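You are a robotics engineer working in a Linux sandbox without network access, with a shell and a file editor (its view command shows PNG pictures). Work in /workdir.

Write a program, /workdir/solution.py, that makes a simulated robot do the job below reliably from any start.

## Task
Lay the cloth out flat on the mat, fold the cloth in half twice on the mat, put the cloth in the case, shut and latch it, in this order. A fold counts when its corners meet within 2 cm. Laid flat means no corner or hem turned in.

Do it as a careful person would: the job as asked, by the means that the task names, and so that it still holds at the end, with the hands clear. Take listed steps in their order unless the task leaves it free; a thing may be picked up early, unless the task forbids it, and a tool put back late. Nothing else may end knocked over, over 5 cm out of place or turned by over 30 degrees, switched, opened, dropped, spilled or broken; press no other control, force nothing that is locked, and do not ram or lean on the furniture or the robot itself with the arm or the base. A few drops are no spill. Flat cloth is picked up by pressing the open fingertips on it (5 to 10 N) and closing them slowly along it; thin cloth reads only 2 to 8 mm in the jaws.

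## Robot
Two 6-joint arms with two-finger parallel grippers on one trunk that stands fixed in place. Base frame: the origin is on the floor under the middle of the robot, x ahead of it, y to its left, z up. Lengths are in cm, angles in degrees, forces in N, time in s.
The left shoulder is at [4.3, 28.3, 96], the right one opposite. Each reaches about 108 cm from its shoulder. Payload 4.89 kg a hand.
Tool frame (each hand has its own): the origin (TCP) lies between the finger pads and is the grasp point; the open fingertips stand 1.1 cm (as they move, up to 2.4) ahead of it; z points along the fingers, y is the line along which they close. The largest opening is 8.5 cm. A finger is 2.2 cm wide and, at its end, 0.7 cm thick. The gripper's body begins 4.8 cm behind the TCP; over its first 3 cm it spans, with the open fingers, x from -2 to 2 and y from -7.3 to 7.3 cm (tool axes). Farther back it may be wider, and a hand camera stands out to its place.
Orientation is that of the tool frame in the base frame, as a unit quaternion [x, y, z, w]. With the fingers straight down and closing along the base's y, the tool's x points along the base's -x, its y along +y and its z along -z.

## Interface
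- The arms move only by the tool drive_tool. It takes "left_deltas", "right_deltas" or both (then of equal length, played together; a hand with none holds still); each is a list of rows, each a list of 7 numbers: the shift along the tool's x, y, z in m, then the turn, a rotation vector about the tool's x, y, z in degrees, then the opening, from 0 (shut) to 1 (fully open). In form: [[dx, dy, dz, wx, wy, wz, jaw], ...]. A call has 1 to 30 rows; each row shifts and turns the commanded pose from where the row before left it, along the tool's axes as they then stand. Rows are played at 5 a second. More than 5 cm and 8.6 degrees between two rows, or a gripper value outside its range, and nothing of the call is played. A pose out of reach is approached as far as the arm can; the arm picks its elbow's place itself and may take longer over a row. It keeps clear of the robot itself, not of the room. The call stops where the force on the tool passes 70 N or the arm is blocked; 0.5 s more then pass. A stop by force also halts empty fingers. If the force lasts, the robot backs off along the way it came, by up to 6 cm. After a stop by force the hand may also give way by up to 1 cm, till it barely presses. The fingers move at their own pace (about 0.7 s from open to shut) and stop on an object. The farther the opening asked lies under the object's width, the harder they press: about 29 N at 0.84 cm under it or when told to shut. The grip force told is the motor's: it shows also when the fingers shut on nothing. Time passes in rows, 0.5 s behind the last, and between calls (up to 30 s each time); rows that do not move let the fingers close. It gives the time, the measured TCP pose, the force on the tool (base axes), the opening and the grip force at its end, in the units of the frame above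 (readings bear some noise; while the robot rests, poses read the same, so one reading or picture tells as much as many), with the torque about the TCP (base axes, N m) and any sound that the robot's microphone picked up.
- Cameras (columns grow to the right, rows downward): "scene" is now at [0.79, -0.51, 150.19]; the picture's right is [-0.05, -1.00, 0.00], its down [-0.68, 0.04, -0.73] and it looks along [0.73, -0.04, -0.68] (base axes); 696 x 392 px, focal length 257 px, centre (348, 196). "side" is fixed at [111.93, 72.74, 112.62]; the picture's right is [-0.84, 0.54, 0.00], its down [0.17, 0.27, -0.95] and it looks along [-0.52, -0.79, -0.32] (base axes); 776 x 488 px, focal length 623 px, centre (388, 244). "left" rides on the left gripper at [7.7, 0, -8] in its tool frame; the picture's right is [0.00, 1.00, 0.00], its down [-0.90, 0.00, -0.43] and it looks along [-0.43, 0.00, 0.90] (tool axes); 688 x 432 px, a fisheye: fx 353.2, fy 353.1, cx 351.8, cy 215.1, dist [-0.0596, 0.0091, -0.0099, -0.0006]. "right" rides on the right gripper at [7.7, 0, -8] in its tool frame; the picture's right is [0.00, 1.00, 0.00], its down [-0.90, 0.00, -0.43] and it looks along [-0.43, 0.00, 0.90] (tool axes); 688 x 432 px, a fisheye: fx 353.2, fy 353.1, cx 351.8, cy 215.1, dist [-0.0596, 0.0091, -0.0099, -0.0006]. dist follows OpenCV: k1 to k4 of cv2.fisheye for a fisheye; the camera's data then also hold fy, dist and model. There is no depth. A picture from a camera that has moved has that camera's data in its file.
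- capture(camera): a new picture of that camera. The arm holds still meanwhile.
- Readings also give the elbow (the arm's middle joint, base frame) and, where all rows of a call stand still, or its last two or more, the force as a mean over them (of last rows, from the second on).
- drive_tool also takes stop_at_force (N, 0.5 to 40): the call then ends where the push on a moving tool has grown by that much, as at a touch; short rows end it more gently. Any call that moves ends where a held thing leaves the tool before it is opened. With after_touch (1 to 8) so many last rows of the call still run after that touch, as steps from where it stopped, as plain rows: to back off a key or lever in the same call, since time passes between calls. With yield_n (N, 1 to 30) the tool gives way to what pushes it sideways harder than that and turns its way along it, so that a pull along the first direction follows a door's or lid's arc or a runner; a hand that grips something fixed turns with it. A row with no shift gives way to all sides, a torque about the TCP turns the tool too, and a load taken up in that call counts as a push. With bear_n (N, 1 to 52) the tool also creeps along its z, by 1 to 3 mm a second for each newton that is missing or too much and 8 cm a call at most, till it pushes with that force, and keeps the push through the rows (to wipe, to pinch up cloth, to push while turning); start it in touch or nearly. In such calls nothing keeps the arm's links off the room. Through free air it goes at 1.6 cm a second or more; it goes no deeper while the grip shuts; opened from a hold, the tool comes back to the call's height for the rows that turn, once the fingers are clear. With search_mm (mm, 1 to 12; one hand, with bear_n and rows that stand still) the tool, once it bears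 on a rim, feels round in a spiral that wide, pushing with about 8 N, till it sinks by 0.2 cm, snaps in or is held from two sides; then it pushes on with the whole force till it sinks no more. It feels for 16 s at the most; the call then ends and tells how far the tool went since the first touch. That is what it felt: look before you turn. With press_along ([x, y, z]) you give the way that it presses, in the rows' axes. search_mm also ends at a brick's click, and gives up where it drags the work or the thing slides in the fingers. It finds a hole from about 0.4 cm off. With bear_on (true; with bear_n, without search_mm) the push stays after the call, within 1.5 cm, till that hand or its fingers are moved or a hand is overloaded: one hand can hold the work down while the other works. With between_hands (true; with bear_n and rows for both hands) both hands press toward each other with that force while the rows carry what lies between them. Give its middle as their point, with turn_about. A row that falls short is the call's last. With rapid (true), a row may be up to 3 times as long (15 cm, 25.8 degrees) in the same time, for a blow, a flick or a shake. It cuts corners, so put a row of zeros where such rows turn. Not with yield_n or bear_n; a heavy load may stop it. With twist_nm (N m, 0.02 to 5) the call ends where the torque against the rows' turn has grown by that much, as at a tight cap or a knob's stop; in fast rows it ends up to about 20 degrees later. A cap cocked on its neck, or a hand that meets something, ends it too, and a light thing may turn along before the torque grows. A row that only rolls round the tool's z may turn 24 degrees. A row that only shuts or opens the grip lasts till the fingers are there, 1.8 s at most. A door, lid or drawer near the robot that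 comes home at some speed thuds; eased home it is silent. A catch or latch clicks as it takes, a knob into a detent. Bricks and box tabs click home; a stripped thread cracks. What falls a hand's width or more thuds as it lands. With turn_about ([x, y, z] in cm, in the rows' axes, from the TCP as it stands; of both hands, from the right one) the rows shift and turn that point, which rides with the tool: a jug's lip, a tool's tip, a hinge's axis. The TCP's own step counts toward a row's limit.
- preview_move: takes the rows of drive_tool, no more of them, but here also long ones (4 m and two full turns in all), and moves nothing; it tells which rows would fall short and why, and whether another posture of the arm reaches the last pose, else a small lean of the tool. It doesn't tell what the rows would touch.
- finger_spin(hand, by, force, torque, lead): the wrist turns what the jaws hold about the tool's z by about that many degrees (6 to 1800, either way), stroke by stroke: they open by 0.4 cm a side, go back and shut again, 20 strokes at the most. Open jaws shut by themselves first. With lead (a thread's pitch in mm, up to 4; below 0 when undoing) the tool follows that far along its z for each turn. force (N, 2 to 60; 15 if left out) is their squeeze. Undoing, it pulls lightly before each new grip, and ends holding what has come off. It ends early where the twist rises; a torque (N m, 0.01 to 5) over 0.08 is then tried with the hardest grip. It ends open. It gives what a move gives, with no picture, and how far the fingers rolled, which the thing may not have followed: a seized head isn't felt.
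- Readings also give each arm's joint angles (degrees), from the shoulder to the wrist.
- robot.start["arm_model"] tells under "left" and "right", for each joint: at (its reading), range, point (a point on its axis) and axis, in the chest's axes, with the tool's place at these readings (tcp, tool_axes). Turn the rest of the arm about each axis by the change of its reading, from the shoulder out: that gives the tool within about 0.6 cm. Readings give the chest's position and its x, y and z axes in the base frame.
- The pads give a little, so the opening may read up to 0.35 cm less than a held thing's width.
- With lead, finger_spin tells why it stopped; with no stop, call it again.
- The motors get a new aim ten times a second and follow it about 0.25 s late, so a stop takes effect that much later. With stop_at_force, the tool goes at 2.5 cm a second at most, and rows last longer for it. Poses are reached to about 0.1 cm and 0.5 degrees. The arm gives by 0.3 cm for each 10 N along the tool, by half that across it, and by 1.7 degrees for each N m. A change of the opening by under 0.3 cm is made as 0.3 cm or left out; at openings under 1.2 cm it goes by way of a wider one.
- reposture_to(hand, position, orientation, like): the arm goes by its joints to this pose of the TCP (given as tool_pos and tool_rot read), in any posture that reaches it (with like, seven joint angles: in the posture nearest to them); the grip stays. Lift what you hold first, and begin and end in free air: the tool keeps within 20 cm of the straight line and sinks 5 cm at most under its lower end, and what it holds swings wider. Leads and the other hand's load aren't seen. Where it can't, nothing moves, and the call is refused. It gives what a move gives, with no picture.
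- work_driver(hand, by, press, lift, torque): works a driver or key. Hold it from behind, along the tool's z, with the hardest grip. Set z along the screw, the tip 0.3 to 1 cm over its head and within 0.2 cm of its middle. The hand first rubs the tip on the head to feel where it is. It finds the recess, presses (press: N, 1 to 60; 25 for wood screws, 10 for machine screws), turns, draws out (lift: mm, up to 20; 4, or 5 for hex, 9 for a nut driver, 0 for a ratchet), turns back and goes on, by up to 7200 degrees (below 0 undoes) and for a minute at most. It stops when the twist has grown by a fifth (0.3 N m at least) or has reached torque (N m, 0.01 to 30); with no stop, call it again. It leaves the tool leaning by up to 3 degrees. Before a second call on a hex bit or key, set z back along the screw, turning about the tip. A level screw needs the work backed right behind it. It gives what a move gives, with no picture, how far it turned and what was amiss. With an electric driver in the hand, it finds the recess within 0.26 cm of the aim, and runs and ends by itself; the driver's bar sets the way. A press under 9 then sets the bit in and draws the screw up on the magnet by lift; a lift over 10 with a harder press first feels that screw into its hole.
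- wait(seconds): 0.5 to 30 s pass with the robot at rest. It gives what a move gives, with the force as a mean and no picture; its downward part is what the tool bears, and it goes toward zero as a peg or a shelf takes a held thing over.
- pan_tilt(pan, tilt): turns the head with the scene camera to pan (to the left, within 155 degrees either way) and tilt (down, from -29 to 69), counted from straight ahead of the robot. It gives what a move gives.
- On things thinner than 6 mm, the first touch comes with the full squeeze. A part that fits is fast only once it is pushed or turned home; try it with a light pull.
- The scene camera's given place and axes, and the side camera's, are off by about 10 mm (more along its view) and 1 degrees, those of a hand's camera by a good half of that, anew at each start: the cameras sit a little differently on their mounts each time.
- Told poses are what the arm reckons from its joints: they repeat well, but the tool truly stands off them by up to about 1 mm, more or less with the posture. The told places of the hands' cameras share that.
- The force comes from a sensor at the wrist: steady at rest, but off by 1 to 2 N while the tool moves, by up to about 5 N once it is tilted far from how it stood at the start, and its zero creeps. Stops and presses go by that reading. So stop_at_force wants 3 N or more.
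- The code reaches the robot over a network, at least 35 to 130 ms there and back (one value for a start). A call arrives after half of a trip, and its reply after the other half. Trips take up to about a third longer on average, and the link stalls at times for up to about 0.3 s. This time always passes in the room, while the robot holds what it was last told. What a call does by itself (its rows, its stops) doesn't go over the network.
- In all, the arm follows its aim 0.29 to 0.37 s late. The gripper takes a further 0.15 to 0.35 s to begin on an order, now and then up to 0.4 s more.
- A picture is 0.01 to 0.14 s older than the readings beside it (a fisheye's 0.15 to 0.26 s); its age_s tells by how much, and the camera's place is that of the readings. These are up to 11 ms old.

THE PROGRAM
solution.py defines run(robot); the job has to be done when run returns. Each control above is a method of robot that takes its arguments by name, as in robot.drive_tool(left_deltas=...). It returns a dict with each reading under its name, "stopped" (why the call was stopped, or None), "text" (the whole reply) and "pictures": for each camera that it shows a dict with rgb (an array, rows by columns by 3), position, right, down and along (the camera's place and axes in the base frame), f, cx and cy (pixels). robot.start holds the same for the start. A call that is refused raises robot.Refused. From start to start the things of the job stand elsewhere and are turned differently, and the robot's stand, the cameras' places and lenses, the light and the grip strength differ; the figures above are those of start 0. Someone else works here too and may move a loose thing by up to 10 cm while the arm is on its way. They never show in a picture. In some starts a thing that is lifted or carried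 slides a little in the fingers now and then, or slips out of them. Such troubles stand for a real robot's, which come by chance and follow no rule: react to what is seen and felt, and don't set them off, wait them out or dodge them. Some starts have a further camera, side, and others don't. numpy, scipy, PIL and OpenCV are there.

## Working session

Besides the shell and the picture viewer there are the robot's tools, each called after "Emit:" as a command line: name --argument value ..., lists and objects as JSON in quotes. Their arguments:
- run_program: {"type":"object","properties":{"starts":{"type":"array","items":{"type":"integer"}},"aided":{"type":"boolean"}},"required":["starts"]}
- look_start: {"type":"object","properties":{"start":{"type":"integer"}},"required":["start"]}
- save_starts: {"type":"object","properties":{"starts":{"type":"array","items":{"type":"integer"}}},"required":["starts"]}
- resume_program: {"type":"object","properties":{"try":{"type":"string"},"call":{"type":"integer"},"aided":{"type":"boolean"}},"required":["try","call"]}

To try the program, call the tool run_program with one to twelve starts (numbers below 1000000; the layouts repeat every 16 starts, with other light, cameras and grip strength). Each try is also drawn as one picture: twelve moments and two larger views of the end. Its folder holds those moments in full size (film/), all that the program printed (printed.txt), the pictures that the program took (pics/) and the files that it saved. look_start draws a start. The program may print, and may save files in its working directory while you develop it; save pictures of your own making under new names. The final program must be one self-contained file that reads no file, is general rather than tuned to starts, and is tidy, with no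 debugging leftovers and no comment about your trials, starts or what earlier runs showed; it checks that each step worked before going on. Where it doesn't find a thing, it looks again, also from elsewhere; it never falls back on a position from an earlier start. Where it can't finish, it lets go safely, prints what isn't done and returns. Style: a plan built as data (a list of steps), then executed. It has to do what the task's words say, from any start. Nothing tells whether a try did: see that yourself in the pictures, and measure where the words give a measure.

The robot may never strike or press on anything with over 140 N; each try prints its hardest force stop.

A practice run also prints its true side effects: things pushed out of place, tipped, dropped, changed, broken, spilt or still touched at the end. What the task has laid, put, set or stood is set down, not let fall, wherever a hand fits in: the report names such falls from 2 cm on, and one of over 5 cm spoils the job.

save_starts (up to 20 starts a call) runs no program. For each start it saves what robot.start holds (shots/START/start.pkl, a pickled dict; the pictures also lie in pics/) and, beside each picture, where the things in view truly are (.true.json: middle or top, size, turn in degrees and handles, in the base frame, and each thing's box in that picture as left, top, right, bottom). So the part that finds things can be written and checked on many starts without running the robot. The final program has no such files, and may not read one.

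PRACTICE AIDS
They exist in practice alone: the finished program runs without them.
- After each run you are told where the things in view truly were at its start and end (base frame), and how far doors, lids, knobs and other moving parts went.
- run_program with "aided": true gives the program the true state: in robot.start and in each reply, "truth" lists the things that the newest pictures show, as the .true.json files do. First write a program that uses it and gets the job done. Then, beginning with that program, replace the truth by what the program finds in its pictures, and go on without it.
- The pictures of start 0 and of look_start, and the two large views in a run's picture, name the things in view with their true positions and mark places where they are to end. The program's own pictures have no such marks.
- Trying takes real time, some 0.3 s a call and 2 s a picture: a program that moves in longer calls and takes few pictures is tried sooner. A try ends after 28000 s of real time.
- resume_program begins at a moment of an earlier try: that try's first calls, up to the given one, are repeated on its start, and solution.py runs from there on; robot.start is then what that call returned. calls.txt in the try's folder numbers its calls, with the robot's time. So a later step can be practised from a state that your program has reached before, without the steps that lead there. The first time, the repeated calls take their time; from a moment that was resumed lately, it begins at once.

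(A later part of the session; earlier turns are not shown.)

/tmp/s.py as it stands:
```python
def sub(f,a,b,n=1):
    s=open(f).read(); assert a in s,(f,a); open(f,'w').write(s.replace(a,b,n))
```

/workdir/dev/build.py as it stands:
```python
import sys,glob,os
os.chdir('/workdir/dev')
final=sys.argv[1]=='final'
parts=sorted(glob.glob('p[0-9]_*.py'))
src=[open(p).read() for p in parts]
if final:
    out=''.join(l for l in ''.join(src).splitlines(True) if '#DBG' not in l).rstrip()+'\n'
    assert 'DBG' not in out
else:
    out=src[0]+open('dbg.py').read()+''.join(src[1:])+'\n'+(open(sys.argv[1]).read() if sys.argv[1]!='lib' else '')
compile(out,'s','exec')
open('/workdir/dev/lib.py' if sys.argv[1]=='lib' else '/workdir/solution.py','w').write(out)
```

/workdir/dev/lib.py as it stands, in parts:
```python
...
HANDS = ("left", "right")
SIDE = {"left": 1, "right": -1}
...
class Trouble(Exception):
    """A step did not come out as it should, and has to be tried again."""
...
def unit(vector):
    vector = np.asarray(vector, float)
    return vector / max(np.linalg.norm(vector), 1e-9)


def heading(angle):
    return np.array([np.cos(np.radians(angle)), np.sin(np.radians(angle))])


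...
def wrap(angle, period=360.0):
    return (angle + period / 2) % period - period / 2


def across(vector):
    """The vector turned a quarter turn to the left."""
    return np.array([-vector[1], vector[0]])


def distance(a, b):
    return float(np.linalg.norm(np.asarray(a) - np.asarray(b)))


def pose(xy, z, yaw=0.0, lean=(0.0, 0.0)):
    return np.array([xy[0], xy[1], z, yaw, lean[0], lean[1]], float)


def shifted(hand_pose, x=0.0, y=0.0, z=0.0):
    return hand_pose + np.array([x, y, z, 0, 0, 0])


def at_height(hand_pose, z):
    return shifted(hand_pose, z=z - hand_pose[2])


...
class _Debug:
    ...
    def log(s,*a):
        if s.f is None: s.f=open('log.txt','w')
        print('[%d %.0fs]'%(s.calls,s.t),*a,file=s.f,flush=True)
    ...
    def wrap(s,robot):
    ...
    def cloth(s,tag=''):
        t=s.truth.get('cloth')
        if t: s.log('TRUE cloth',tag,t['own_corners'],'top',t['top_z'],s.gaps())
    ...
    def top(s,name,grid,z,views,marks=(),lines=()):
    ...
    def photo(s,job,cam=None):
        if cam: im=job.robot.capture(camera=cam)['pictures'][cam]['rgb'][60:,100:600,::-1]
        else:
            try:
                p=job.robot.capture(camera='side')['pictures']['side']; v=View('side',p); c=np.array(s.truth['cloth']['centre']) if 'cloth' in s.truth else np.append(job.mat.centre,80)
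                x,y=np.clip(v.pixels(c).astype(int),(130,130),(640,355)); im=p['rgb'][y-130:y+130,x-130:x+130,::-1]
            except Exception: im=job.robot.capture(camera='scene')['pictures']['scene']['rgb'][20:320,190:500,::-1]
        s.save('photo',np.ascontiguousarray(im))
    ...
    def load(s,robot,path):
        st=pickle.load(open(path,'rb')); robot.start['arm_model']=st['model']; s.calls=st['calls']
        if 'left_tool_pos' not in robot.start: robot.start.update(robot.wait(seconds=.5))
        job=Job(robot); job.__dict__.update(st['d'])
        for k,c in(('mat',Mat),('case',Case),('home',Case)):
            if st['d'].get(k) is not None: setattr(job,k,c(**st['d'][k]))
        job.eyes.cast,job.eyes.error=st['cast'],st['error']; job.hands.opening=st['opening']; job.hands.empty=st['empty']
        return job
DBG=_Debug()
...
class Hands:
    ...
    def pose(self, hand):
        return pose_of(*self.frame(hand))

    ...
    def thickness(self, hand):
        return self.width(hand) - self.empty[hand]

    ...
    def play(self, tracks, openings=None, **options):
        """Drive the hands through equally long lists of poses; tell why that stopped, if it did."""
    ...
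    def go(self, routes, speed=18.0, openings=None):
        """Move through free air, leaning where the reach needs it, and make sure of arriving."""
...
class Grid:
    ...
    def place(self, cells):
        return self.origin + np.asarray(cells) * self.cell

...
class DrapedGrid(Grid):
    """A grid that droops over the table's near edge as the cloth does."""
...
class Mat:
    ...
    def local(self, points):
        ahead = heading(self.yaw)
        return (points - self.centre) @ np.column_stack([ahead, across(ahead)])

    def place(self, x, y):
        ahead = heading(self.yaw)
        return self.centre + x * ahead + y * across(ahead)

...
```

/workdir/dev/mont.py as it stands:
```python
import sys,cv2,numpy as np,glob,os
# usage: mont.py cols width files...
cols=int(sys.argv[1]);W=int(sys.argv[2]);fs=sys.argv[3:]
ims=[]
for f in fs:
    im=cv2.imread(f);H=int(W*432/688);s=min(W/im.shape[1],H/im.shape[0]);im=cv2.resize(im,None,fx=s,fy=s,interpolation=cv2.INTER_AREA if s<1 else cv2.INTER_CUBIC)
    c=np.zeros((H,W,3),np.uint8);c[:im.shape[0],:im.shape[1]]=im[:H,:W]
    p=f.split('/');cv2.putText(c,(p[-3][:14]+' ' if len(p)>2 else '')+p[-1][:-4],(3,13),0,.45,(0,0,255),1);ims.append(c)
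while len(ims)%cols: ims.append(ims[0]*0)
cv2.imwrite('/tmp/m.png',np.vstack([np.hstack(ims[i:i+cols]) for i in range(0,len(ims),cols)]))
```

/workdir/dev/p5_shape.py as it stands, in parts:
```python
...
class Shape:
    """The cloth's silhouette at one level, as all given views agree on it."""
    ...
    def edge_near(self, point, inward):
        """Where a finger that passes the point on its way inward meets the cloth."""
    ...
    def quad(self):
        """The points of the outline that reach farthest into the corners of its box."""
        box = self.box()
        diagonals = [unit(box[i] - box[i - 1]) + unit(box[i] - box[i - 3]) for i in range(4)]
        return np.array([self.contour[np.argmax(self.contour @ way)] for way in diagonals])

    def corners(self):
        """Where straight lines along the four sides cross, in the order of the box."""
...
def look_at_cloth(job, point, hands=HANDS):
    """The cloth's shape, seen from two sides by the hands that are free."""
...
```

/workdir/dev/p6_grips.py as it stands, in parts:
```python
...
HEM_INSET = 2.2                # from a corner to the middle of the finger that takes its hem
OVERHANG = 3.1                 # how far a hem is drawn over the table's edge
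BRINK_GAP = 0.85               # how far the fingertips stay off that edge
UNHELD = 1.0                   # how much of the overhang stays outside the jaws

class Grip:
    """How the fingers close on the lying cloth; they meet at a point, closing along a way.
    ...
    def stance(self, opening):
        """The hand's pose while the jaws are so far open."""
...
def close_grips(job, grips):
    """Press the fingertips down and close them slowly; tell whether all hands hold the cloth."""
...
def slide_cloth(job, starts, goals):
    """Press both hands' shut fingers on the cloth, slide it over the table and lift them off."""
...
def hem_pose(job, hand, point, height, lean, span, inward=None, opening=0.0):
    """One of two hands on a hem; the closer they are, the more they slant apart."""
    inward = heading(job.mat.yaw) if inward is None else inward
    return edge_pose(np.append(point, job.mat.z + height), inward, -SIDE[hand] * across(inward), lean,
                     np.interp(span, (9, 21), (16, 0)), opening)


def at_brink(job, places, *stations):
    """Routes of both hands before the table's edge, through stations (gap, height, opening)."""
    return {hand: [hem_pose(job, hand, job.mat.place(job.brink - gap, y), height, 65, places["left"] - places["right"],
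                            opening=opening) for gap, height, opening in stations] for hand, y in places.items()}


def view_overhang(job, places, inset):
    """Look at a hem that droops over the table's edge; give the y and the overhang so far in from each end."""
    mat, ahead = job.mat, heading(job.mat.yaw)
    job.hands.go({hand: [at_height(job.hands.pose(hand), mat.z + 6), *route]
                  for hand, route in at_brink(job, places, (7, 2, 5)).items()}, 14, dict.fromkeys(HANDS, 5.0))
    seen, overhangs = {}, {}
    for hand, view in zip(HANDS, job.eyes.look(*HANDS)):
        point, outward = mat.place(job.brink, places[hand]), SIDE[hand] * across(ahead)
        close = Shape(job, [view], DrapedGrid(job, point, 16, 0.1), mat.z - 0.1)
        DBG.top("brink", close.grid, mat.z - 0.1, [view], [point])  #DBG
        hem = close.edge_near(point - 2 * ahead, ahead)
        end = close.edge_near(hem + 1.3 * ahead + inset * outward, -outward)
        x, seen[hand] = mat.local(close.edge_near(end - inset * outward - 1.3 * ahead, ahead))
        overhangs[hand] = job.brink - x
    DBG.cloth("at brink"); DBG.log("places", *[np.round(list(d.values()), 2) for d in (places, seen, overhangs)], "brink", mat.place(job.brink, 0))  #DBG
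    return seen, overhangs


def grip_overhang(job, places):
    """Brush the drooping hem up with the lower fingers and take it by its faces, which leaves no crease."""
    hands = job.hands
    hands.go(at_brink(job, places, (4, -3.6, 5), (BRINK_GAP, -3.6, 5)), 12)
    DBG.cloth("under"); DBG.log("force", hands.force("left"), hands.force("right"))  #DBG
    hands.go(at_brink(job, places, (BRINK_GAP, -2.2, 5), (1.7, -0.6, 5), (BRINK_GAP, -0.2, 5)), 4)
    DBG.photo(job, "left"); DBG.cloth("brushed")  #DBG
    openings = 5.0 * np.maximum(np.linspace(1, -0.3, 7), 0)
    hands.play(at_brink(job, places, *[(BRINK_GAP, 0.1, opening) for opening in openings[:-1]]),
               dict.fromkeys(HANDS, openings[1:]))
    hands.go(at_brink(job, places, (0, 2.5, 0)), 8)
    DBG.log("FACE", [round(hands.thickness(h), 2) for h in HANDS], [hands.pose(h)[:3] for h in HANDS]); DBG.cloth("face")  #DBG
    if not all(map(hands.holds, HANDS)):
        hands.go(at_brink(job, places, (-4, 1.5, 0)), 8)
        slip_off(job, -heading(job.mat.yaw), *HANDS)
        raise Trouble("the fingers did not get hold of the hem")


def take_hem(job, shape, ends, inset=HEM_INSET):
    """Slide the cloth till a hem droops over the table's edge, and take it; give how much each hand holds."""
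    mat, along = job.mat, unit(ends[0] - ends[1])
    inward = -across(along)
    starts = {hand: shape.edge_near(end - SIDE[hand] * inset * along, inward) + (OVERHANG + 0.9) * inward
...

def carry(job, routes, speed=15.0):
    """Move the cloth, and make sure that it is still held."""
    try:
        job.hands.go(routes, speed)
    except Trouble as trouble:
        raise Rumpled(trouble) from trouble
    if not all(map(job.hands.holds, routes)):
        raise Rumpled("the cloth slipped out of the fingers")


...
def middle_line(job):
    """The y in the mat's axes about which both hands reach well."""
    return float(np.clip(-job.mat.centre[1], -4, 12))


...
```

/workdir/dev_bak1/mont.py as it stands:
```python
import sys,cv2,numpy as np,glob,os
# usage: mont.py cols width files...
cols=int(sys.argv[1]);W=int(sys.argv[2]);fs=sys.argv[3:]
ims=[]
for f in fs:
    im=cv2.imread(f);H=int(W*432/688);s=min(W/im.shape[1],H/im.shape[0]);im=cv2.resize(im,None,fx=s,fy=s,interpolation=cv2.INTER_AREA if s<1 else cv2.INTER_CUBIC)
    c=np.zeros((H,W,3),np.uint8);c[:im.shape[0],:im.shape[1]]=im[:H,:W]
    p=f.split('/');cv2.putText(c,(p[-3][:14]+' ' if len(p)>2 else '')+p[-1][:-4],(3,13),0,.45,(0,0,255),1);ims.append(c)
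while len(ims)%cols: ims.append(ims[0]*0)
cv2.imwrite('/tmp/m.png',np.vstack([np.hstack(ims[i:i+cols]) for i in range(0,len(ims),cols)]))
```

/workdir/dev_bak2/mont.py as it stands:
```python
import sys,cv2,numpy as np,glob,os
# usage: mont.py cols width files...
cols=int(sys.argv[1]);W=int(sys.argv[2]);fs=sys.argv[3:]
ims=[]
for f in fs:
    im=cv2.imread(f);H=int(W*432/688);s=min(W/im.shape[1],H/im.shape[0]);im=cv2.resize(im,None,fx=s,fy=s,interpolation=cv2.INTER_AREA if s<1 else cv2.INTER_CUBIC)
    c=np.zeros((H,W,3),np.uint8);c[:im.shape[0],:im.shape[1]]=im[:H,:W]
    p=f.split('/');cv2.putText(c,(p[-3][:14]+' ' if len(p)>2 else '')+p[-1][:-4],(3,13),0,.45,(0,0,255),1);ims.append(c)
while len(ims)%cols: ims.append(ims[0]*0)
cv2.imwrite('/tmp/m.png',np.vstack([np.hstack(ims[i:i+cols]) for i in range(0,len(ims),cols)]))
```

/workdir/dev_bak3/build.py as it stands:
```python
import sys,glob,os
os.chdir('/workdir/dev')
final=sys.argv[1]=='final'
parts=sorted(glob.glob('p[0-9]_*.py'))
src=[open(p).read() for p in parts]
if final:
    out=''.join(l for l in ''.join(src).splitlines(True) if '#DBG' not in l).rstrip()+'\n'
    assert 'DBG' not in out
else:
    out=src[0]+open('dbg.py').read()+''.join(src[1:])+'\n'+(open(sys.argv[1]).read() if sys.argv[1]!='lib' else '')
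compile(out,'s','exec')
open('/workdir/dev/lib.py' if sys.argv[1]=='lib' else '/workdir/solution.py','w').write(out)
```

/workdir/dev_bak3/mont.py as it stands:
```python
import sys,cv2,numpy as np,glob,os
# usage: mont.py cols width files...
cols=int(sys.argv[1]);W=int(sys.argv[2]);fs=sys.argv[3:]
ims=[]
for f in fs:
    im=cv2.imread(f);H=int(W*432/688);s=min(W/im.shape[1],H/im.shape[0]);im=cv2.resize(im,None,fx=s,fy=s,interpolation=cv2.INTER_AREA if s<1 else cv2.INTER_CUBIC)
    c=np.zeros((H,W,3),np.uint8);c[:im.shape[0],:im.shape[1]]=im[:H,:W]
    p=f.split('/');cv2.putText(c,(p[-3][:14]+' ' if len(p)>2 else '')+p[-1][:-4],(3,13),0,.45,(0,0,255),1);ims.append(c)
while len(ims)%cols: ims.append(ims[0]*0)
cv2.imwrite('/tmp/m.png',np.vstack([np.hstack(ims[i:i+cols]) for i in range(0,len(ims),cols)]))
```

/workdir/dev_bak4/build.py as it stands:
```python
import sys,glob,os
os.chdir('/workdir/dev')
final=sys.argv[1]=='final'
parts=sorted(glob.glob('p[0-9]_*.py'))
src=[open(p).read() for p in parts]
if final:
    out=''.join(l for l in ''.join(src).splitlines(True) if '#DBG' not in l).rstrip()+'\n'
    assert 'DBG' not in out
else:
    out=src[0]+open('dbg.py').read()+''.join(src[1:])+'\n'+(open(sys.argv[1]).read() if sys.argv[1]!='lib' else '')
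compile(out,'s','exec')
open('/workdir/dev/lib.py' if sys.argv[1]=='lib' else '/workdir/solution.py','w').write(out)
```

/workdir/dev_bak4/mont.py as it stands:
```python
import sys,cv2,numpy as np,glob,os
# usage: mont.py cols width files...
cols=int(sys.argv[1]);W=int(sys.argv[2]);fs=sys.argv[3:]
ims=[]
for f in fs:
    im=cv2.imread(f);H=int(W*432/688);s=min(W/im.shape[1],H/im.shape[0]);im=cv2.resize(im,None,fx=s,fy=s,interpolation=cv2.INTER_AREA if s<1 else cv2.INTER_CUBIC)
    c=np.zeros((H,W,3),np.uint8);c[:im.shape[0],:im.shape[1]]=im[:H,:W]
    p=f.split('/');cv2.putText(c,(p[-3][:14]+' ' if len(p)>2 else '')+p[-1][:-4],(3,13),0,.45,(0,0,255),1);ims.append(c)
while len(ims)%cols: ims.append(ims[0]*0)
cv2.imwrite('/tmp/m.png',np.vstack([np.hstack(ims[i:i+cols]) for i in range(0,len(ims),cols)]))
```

View /tmp/m.png

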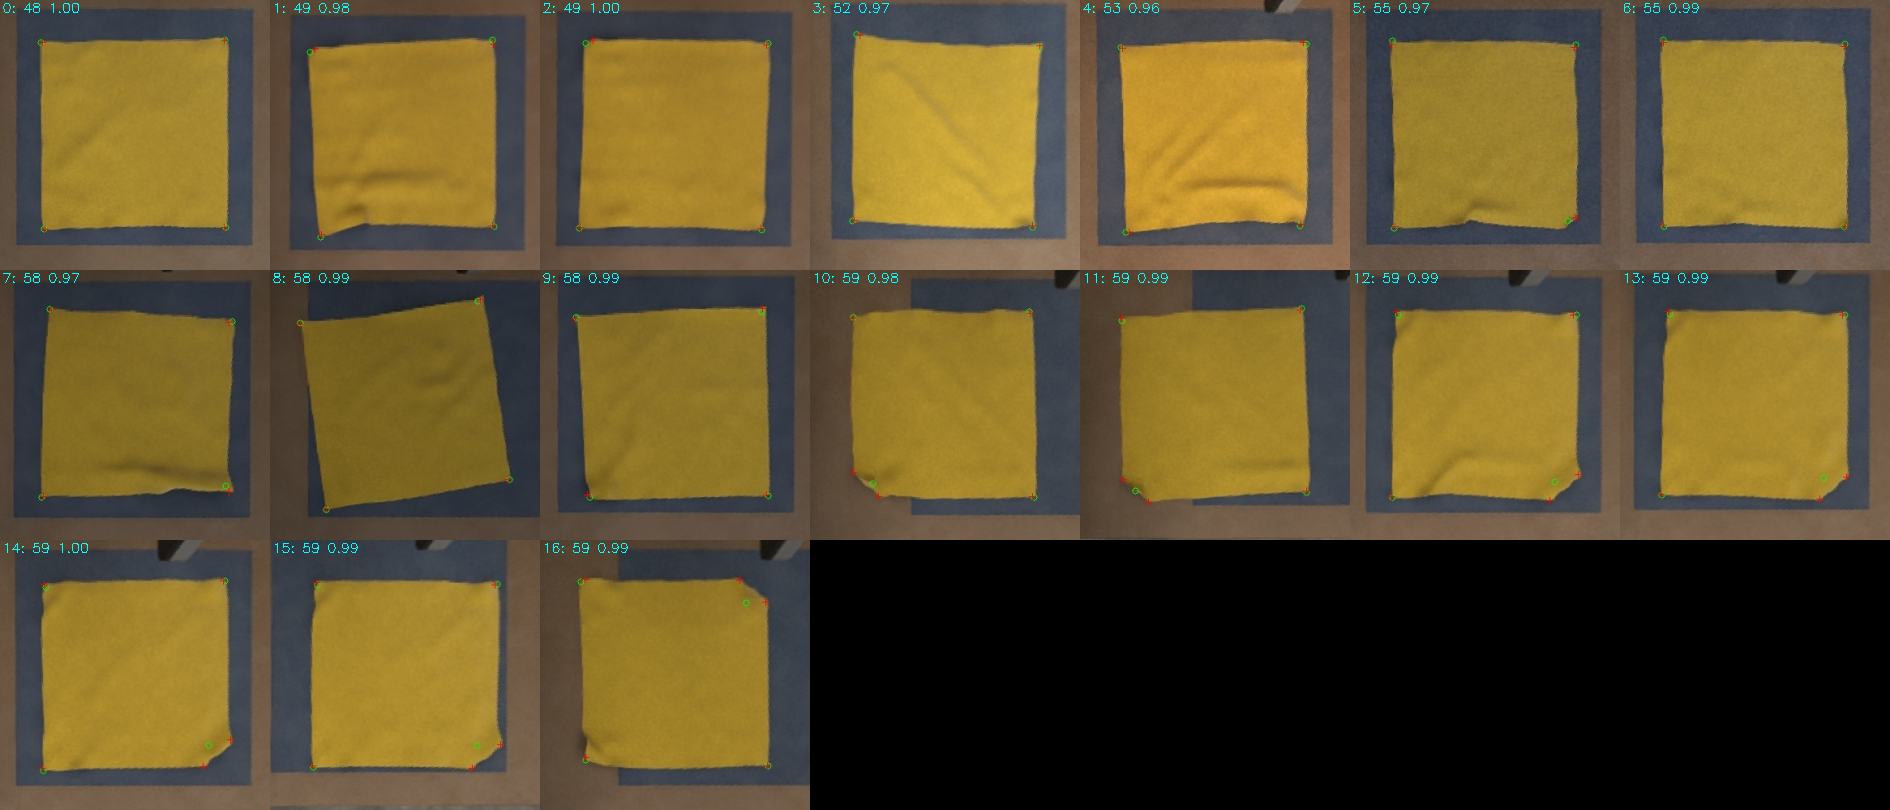

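```bash
cd /workdir/dev; cp -r /workdir/dev /workdir/dev_bak5; cat > /tmp/ed.py <<'E'
exec(open('/tmp/s.py').read())
f='p6_grips.py'
sub(f,'''OVERHANG = 3.1                 # how far a hem is drawn over the table's edge
BRINK_GAP = 0.85               # how far the fingertips stay off that edge
UNHELD = 1.0  ''','''OVERHANG = 2.55                # how far a hem is drawn over the table's edge
BRINK_GAP = 0.5                # how far the fingertips stay off that edge
UNHELD = 0.65 ''')
sub(f,'''    """Routes of both hands before the table's edge, through stations (gap, height, opening)."""
    return {hand: [hem_pose(job, hand, job.mat.place(job.brink - gap, y), height, 65, places["left"] - places["right"],
                            opening=opening) for gap, height, opening in stations] for hand, y in places.items()}
''','''    """Routes of the hands before the table's edge, each at its y, through stations (gap, height, opening)."""
    span = np.ptp(list(places.values())) or np.inf
    return {hand: [hem_pose(job, hand, job.mat.place(job.brink - gap, y), height, 65, span, opening=opening)
                   for gap, height, opening in stations] for hand, y in places.items()}
''')
s=open(f).read()
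a=s.index('def view_overhang'); b=s.index('def carry')
s=s[:a]+'''def view_overhang(job, places, inset):
    """Look at a hem that droops over the table's edge; give the y and the overhang so far in from each end."""
    mat, ahead = job.mat, heading(job.mat.yaw)
    job.hands.go({hand: [at_height(job.hands.pose(hand), mat.z + 6), *route]
                  for hand, route in at_brink(job, places, (7, 2, 5)).items()}, 14, dict.fromkeys(places, 5.0))
    seen, overhangs = {}, {}
    for hand, view in zip(places, job.eyes.look(*places)):
        point, outward = mat.place(job.brink, places[hand]), SIDE[hand] * across(ahead)
        close = Shape(job, [view], DrapedGrid(job, point, (16, 12 + 2 * inset), 0.1), mat.z - 0.1)
        DBG.top("brink", close.grid, mat.z - 0.1, [view], [point])  #DBG
        hem = close.edge_near(point - 2 * ahead, ahead)
        end = close.edge_near(hem + 1.3 * ahead + inset * outward, -outward)
        x, seen[hand] = mat.local(close.edge_near(end - inset * outward - 1.3 * ahead, ahead))
        overhangs[hand] = job.brink - x
    DBG.cloth("at brink"); DBG.log("places", *[np.round(list(d.values()), 2) for d in (places, seen, overhangs)], "brink", mat.place(job.brink, 0))  #DBG
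    return seen, overhangs


def grip_overhang(job, places, least=0.1):
    """Brush the drooping hem up with the lower fingers and take it by its faces; tell whether that worked."""
    hands = job.hands
    hands.go(at_brink(job, places, (4, -4.6, 5), (0.35, -4.6, 5)), 12)
    hands.go(at_brink(job, places, (0.35, -2.4, 5), (1.1, -0.8, 5), (BRINK_GAP, -0.2, 5)), 4)
    DBG.photo(job, list(places)[-1]); DBG.cloth("brushed")  #DBG
    openings = 5.0 * np.maximum(np.linspace(1, -0.3, 7), 0)
    hands.play(at_brink(job, places, *[(BRINK_GAP, 0.1, opening) for opening in openings[:-1]]),
               dict.fromkeys(places, openings[1:]))
    DBG.log("FACE", [round(hands.thickness(h), 2) for h in places], [hands.pose(h)[:3] for h in places]); DBG.cloth("face")  #DBG
    if all(least < hands.thickness(hand) < 0.55 for hand in places):
        hands.go(at_brink(job, places, (0, 2.5, 0)), 8)
        return True
    hands.go(at_brink(job, places, (BRINK_GAP, -0.6, 5), (2, -2.5, 5), (6, -2.5, 5)), 6, dict.fromkeys(places, 5.0))
    return False


def take_hem(job, shape, ends, inset=HEM_INSET):
    """Slide the cloth till a hem droops over the table's edge, and take it by its faces, which leaves no crease."""
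    mat, along = job.mat, unit(ends[0] - ends[1])
    inward = -across(along)
    starts = {hand: shape.edge_near(end - SIDE[hand] * inset * along, inward) + (OVERHANG + 1.1) * inward
              for hand, end in zip(HANDS, ends)}
    places = {hand: middle_line(job) + SIDE[hand] * (distance(*starts.values()) + 0.3) / 2 for hand in HANDS}
    slide_cloth(job, starts, {hand: mat.place(job.brink + 0.9, y) for hand, y in places.items()})
    for attempt in range(5):
        places, overhangs = view_overhang(job, places, inset)
        lacks = {hand: 0.75 * (OVERHANG - overhang) for hand, overhang in overhangs.items()}
        if max(map(abs, lacks.values())) < 0.36 + 0.1 * attempt:
            if grip_overhang(job, places):
                return
            inset += 0.6
        else:
            slide_cloth(job, *({hand: mat.place(job.brink + 1.2 + max(way * lacks[hand], 0), y)
                                for hand, y in places.items()} for way in (1, -1)))
    raise Trouble("the fingers did not get hold of the hem")


'''+s[b:]
open(f,'w').write(s)
E
python3 /tmp/ed.py; cat > e58.py <<'E'
def run(robot):
    job=DBG.load(DBG.wrap(robot), '/workdir/runs/083_start53/state_6_222.pkl')
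    hands=job.hands; mat=job.mat; z=mat.z; H='right'
    def tell(tag):
        DBG.photo(job); DBG.cloth(tag); DBG.log(hands.pose(H),hands.width(H))
    shape=look_at_cloth(job, job.mat.place(-6,0))
    job.rest('left')
    depth,width=1.5,6.2
    c=shape.corners(); inward=unit(c[3]-c[1])
    grip=Grip(job,H,c[1]+depth*inward,across(inward),width,facing=45)
    job.hands.go({H:shifted(grip.stance(grip.width),z=8)})
    close_grips(job,{H:grip}); tell('pinched')
    L=10.0; p=grip.point.copy(); route=[]; th0=grip.yaw; th1=mat.yaw+135
    for th in np.linspace(th0,th1,9)[1:]:
        d=(th1-th0)/8
        p=p+heading(th-d/2+50)*np.radians(d)*L/np.sin(np.radians(50))
        route.append(pose(p,z+.6,th))
    carry(job,{H:route},6); tell('turned')
    def look():
        v=job.eyes.look(H); s=Shape(job,v,DrapedGrid(job,hands.pose(H)[:2]+(3,-6),30,.1)); DBG.top('tow',s.grid,z,v,s.quad()); DBG.log(mat.local(s.quad()),job.brink)
    look()
    rest=mat.local(p)[0]-(job.brink-2.6+1.0)
    p=p+heading(th1)*rest*1.414
    carry(job,{H:[pose(p,z+.6,th1)]},6); tell('at brink'); look()
    hands.play({H:[pose(p,z+.6,th1)]*4},{H:[1.5,3,4.5,6]})
    hands.go({H:shifted(hands.pose(H),z=9)}); tell('released')
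    places={H:mat.local(p)[1]-5.5}
    hands.go({H:at_height(at_brink(job,places,(7,2,5))[H][0],z+10)})
    places,over=view_overhang(job,places,6.5)
    grip_overhang(job,places); tell('gripped')
    y=places[H]; b=job.brink
    P=lambda x,h,l=0: pose(mat.place(x,y),z+h,mat.yaw,(l,0))
    carry(job,{H:[P(b+2,6,40),P(b+7,11,15),P(b+9,14,0)]},8); tell('hanging')
    carry(job,{H:[P(b+20,13,5),P(b+16,10,15),P(b+10,4,22),P(b+8,1.2,22)]},8); tell('down')
    hands.go({H:P(b+7,1.4,20)},3,{H:2.0})
    hands.go({H:[P(b+4,1.8,10),P(b+4,9)]},6); tell('released')
    look_at_cloth(job,mat.place(b+14,y),[H])
E
python3 build.py e58.py
```

```text
(no output)
```

Emit:
resume_program --try "083_start53" --call 222 --aided true

```text
start 53: the program ran to its end; ended at 493 s after 45 calls; force stops 0; side effects: none; picture: runs/094_start53/film.png
truly, at the start (base frame, cm): cloth middle [83.2, 34.0, 75.6], its own corners [[90.8, 39.0, 74.1], [88.7, 31.2, 74.1], [74.1, 25.0, 74.1], [86.0, 38.8, 79.0]], 30% lying open; mat top [86.0, 0.0, 74.2], turned -90.0 degrees; case top [76.9, -27.3, 74.5], turned 7.0 degrees; case lid middle [75.2, -14.4, 88.9], turned to 112.0 degrees (shut 0.0, open 112.0); case middle [77.0, -27.8, 77.0], turned 7.0 degrees; case latch middle [78.4, -38.6, 78.4], turned to 75.0 degrees (shut 0.0, open 75.0)
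truly, at the end (base frame, cm): cloth middle [72.8, 21.3, 76.0], its own corners [[69.9, 23.0, 74.1], [74.4, 24.9, 74.1], [71.4, 22.4, 74.1], [71.7, 23.2, 74.1]], 20% lying open; mat top [86.0, 0.0, 74.2], turned -90.0 degrees; case top [81.2, -44.9, 74.4], turned -180.0 degrees
truly, parts that move: case lid turns from 0 (shut) to 112 (open) degrees: 112 at the start, 112 to 112 on the way, 112 at the end; case latch turns from 0 (shut) to 75 (open) degrees: 75 at the start, 75 to 75 on the way, 75 at the end
```

```bash
cd /workdir; grep -v "  view\|saved\|drive\|landed" runs/094_start53/log.txt | cut -c1-210; python3 dev/mont.py 5 380 runs/094_start53/d*.jpg
```

```text
[226 423s] TRUE cloth look [[73.0, -7.2, 74.3], [74.6, -8.0, 74.3], [73.3, -7.5, 74.5], [73.7, -7.1, 74.4]] top 76.1 d01,12,23,30,02,13=[1.8 1.4 0.6 0.7 0.5 1.3] open 0.26
[226 423s] area 201
[232 442s] GRIP [('right', 0, 6.2, array([86.1,  5.2]), 0.2, True)]
[233 442s] TRUE cloth pinched [[73.3, -6.8, 74.3], [74.8, -7.6, 74.3], [73.6, -6.9, 74.5], [74.0, -6.6, 74.5]] top 78.3 d01,12,23,30,02,13=[1.7 1.4 0.5 0.8 0.4 1.3] open 0.23
[233 442s] [86.    5.24 75.17 44.71  4.32  4.26] 0.2
[235 447s] TRUE cloth turned [[84.1, 4.3, 74.3], [85.0, 5.7, 74.3], [84.0, 4.8, 74.6], [83.9, 5.0, 74.5]] top 78.1 d01,12,23,30,02,13=[1.7 1.4 0.2 0.8 0.6 1.3] open 0.23
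[235 447s] [ 71.87  17.12  74.76 135.33   0.27  -0.24] 0.2
[237 447s] [[-14.88  18.35]
 [ -0.48  19.78]
 [ -0.7   14.48]
 [-16.35   4.96]] -22.907875401559842
[239 452s] TRUE cloth at brink [[74.1, 15.0, 74.3], [74.9, 16.4, 74.4], [73.9, 15.5, 74.6], [73.8, 15.7, 74.5]] top 78.0 d01,12,23,30,02,13=[1.6 1.4 0.2 0.8 0.6 1.3] open 0.24
[239 452s] [ 61.45  27.42  74.67 135.33   0.02  -0.26] 0.2
[241 452s] [[-36.4   36.14]
 [-10.83  30.32]
 [-11.15  24.72]
 [-36.53   8.44]] -22.907875401559842
[244 457s] TRUE cloth released [[74.0, 15.0, 74.3], [74.9, 16.3, 74.5], [73.9, 15.5, 74.6], [73.8, 15.7, 74.5]] top 76.2 d01,12,23,30,02,13=[1.6 1.3 0.2 0.8 0.6 1.3] open 0.27
[244 457s] [ 61.37  27.56  83.79 135.33   0.13   0.32] 6.0
[248 463s] TRUE cloth at brink [[74.0, 15.0, 74.3], [74.9, 16.3, 74.5], [73.9, 15.5, 74.6], [73.8, 15.7, 74.5]] top 76.2 d01,12,23,30,02,13=[1.6 1.3 0.2 0.8 0.6 1.3] open 0.27
[248 463s] places [22.18] [22.18] [1.4] brink [63.13 -0.17]
[251 469s] TRUE cloth brushed [[74.7, 14.6, 74.3], [75.5, 15.9, 74.4], [74.8, 15.1, 74.6], [74.7, 15.3, 74.5]] top 76.3 d01,12,23,30,02,13=[1.5 1.1 0.2 0.7 0.6 1. ] open 0.25
[252 471s] FACE [0.2] [array([62.5 , 22.01, 74.32])]
[252 471s] TRUE cloth face [[74.1, 14.9, 74.3], [74.9, 16.2, 74.5], [74.2, 15.4, 74.7], [74.1, 15.6, 74.6]] top 75.9 d01,12,23,30,02,13=[1.5 1.1 0.2 0.8 0.6 1. ] open 0.27
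[254 472s] TRUE cloth gripped [[74.0, 14.7, 74.3], [74.8, 16.0, 74.4], [74.2, 15.3, 74.6], [74.1, 15.5, 74.5]] top 77.0 d01,12,23,30,02,13=[1.5 0.9 0.2 0.8 0.7 0.9] open 0.26
[254 472s] [63.02 22.   76.59 90.19 64.82  0.11] 0.2
[256 477s] TRUE cloth hanging [[66.4, 20.7, 75.0], [67.6, 21.3, 74.6], [66.3, 19.3, 75.5], [66.7, 20.3, 75.3]] top 89.3 d01,12,23,30,02,13=[1.4 2.5 1.1 0.6 1.5 1.5] open 0.06
[256 477s] [72.04 22.03 88.15  0.34  5.71  5.63] 0.2
[258 482s] TRUE cloth down [[72.2, 23.1, 74.1], [77.1, 24.4, 74.1], [73.4, 22.2, 74.0], [73.8, 22.9, 74.1]] top 79.6 d01,12,23,30,02,13=[5.1 4.3 0.8 1.6 1.5 3.6] open 0.18
[258 482s] [71.06 22.04 75.39  0.23 22.15 -0.07] 0.2
[261 486s] TRUE cloth released [[69.9, 23.0, 74.1], [74.4, 24.9, 74.1], [71.4, 22.4, 74.1], [71.7, 23.2, 74.1]] top 80.3 d01,12,23,30,02,13=[4.9 3.9 0.9 1.8 1.6 3.2] open 0.20
[261 486s] [67.08 22.01 83.22  0.34 -0.34  0.34] 2.0
[267 492s] TRUE cloth look [[69.9, 23.0, 74.1], [74.4, 24.9, 74.1], [71.4, 22.4, 74.1], [71.7, 23.2, 74.1]] top 80.3 d01,12,23,30,02,13=[4.9 3.9 0.9 1.8 1.6 3.2] open 0.20
[267 492s] area 139
```

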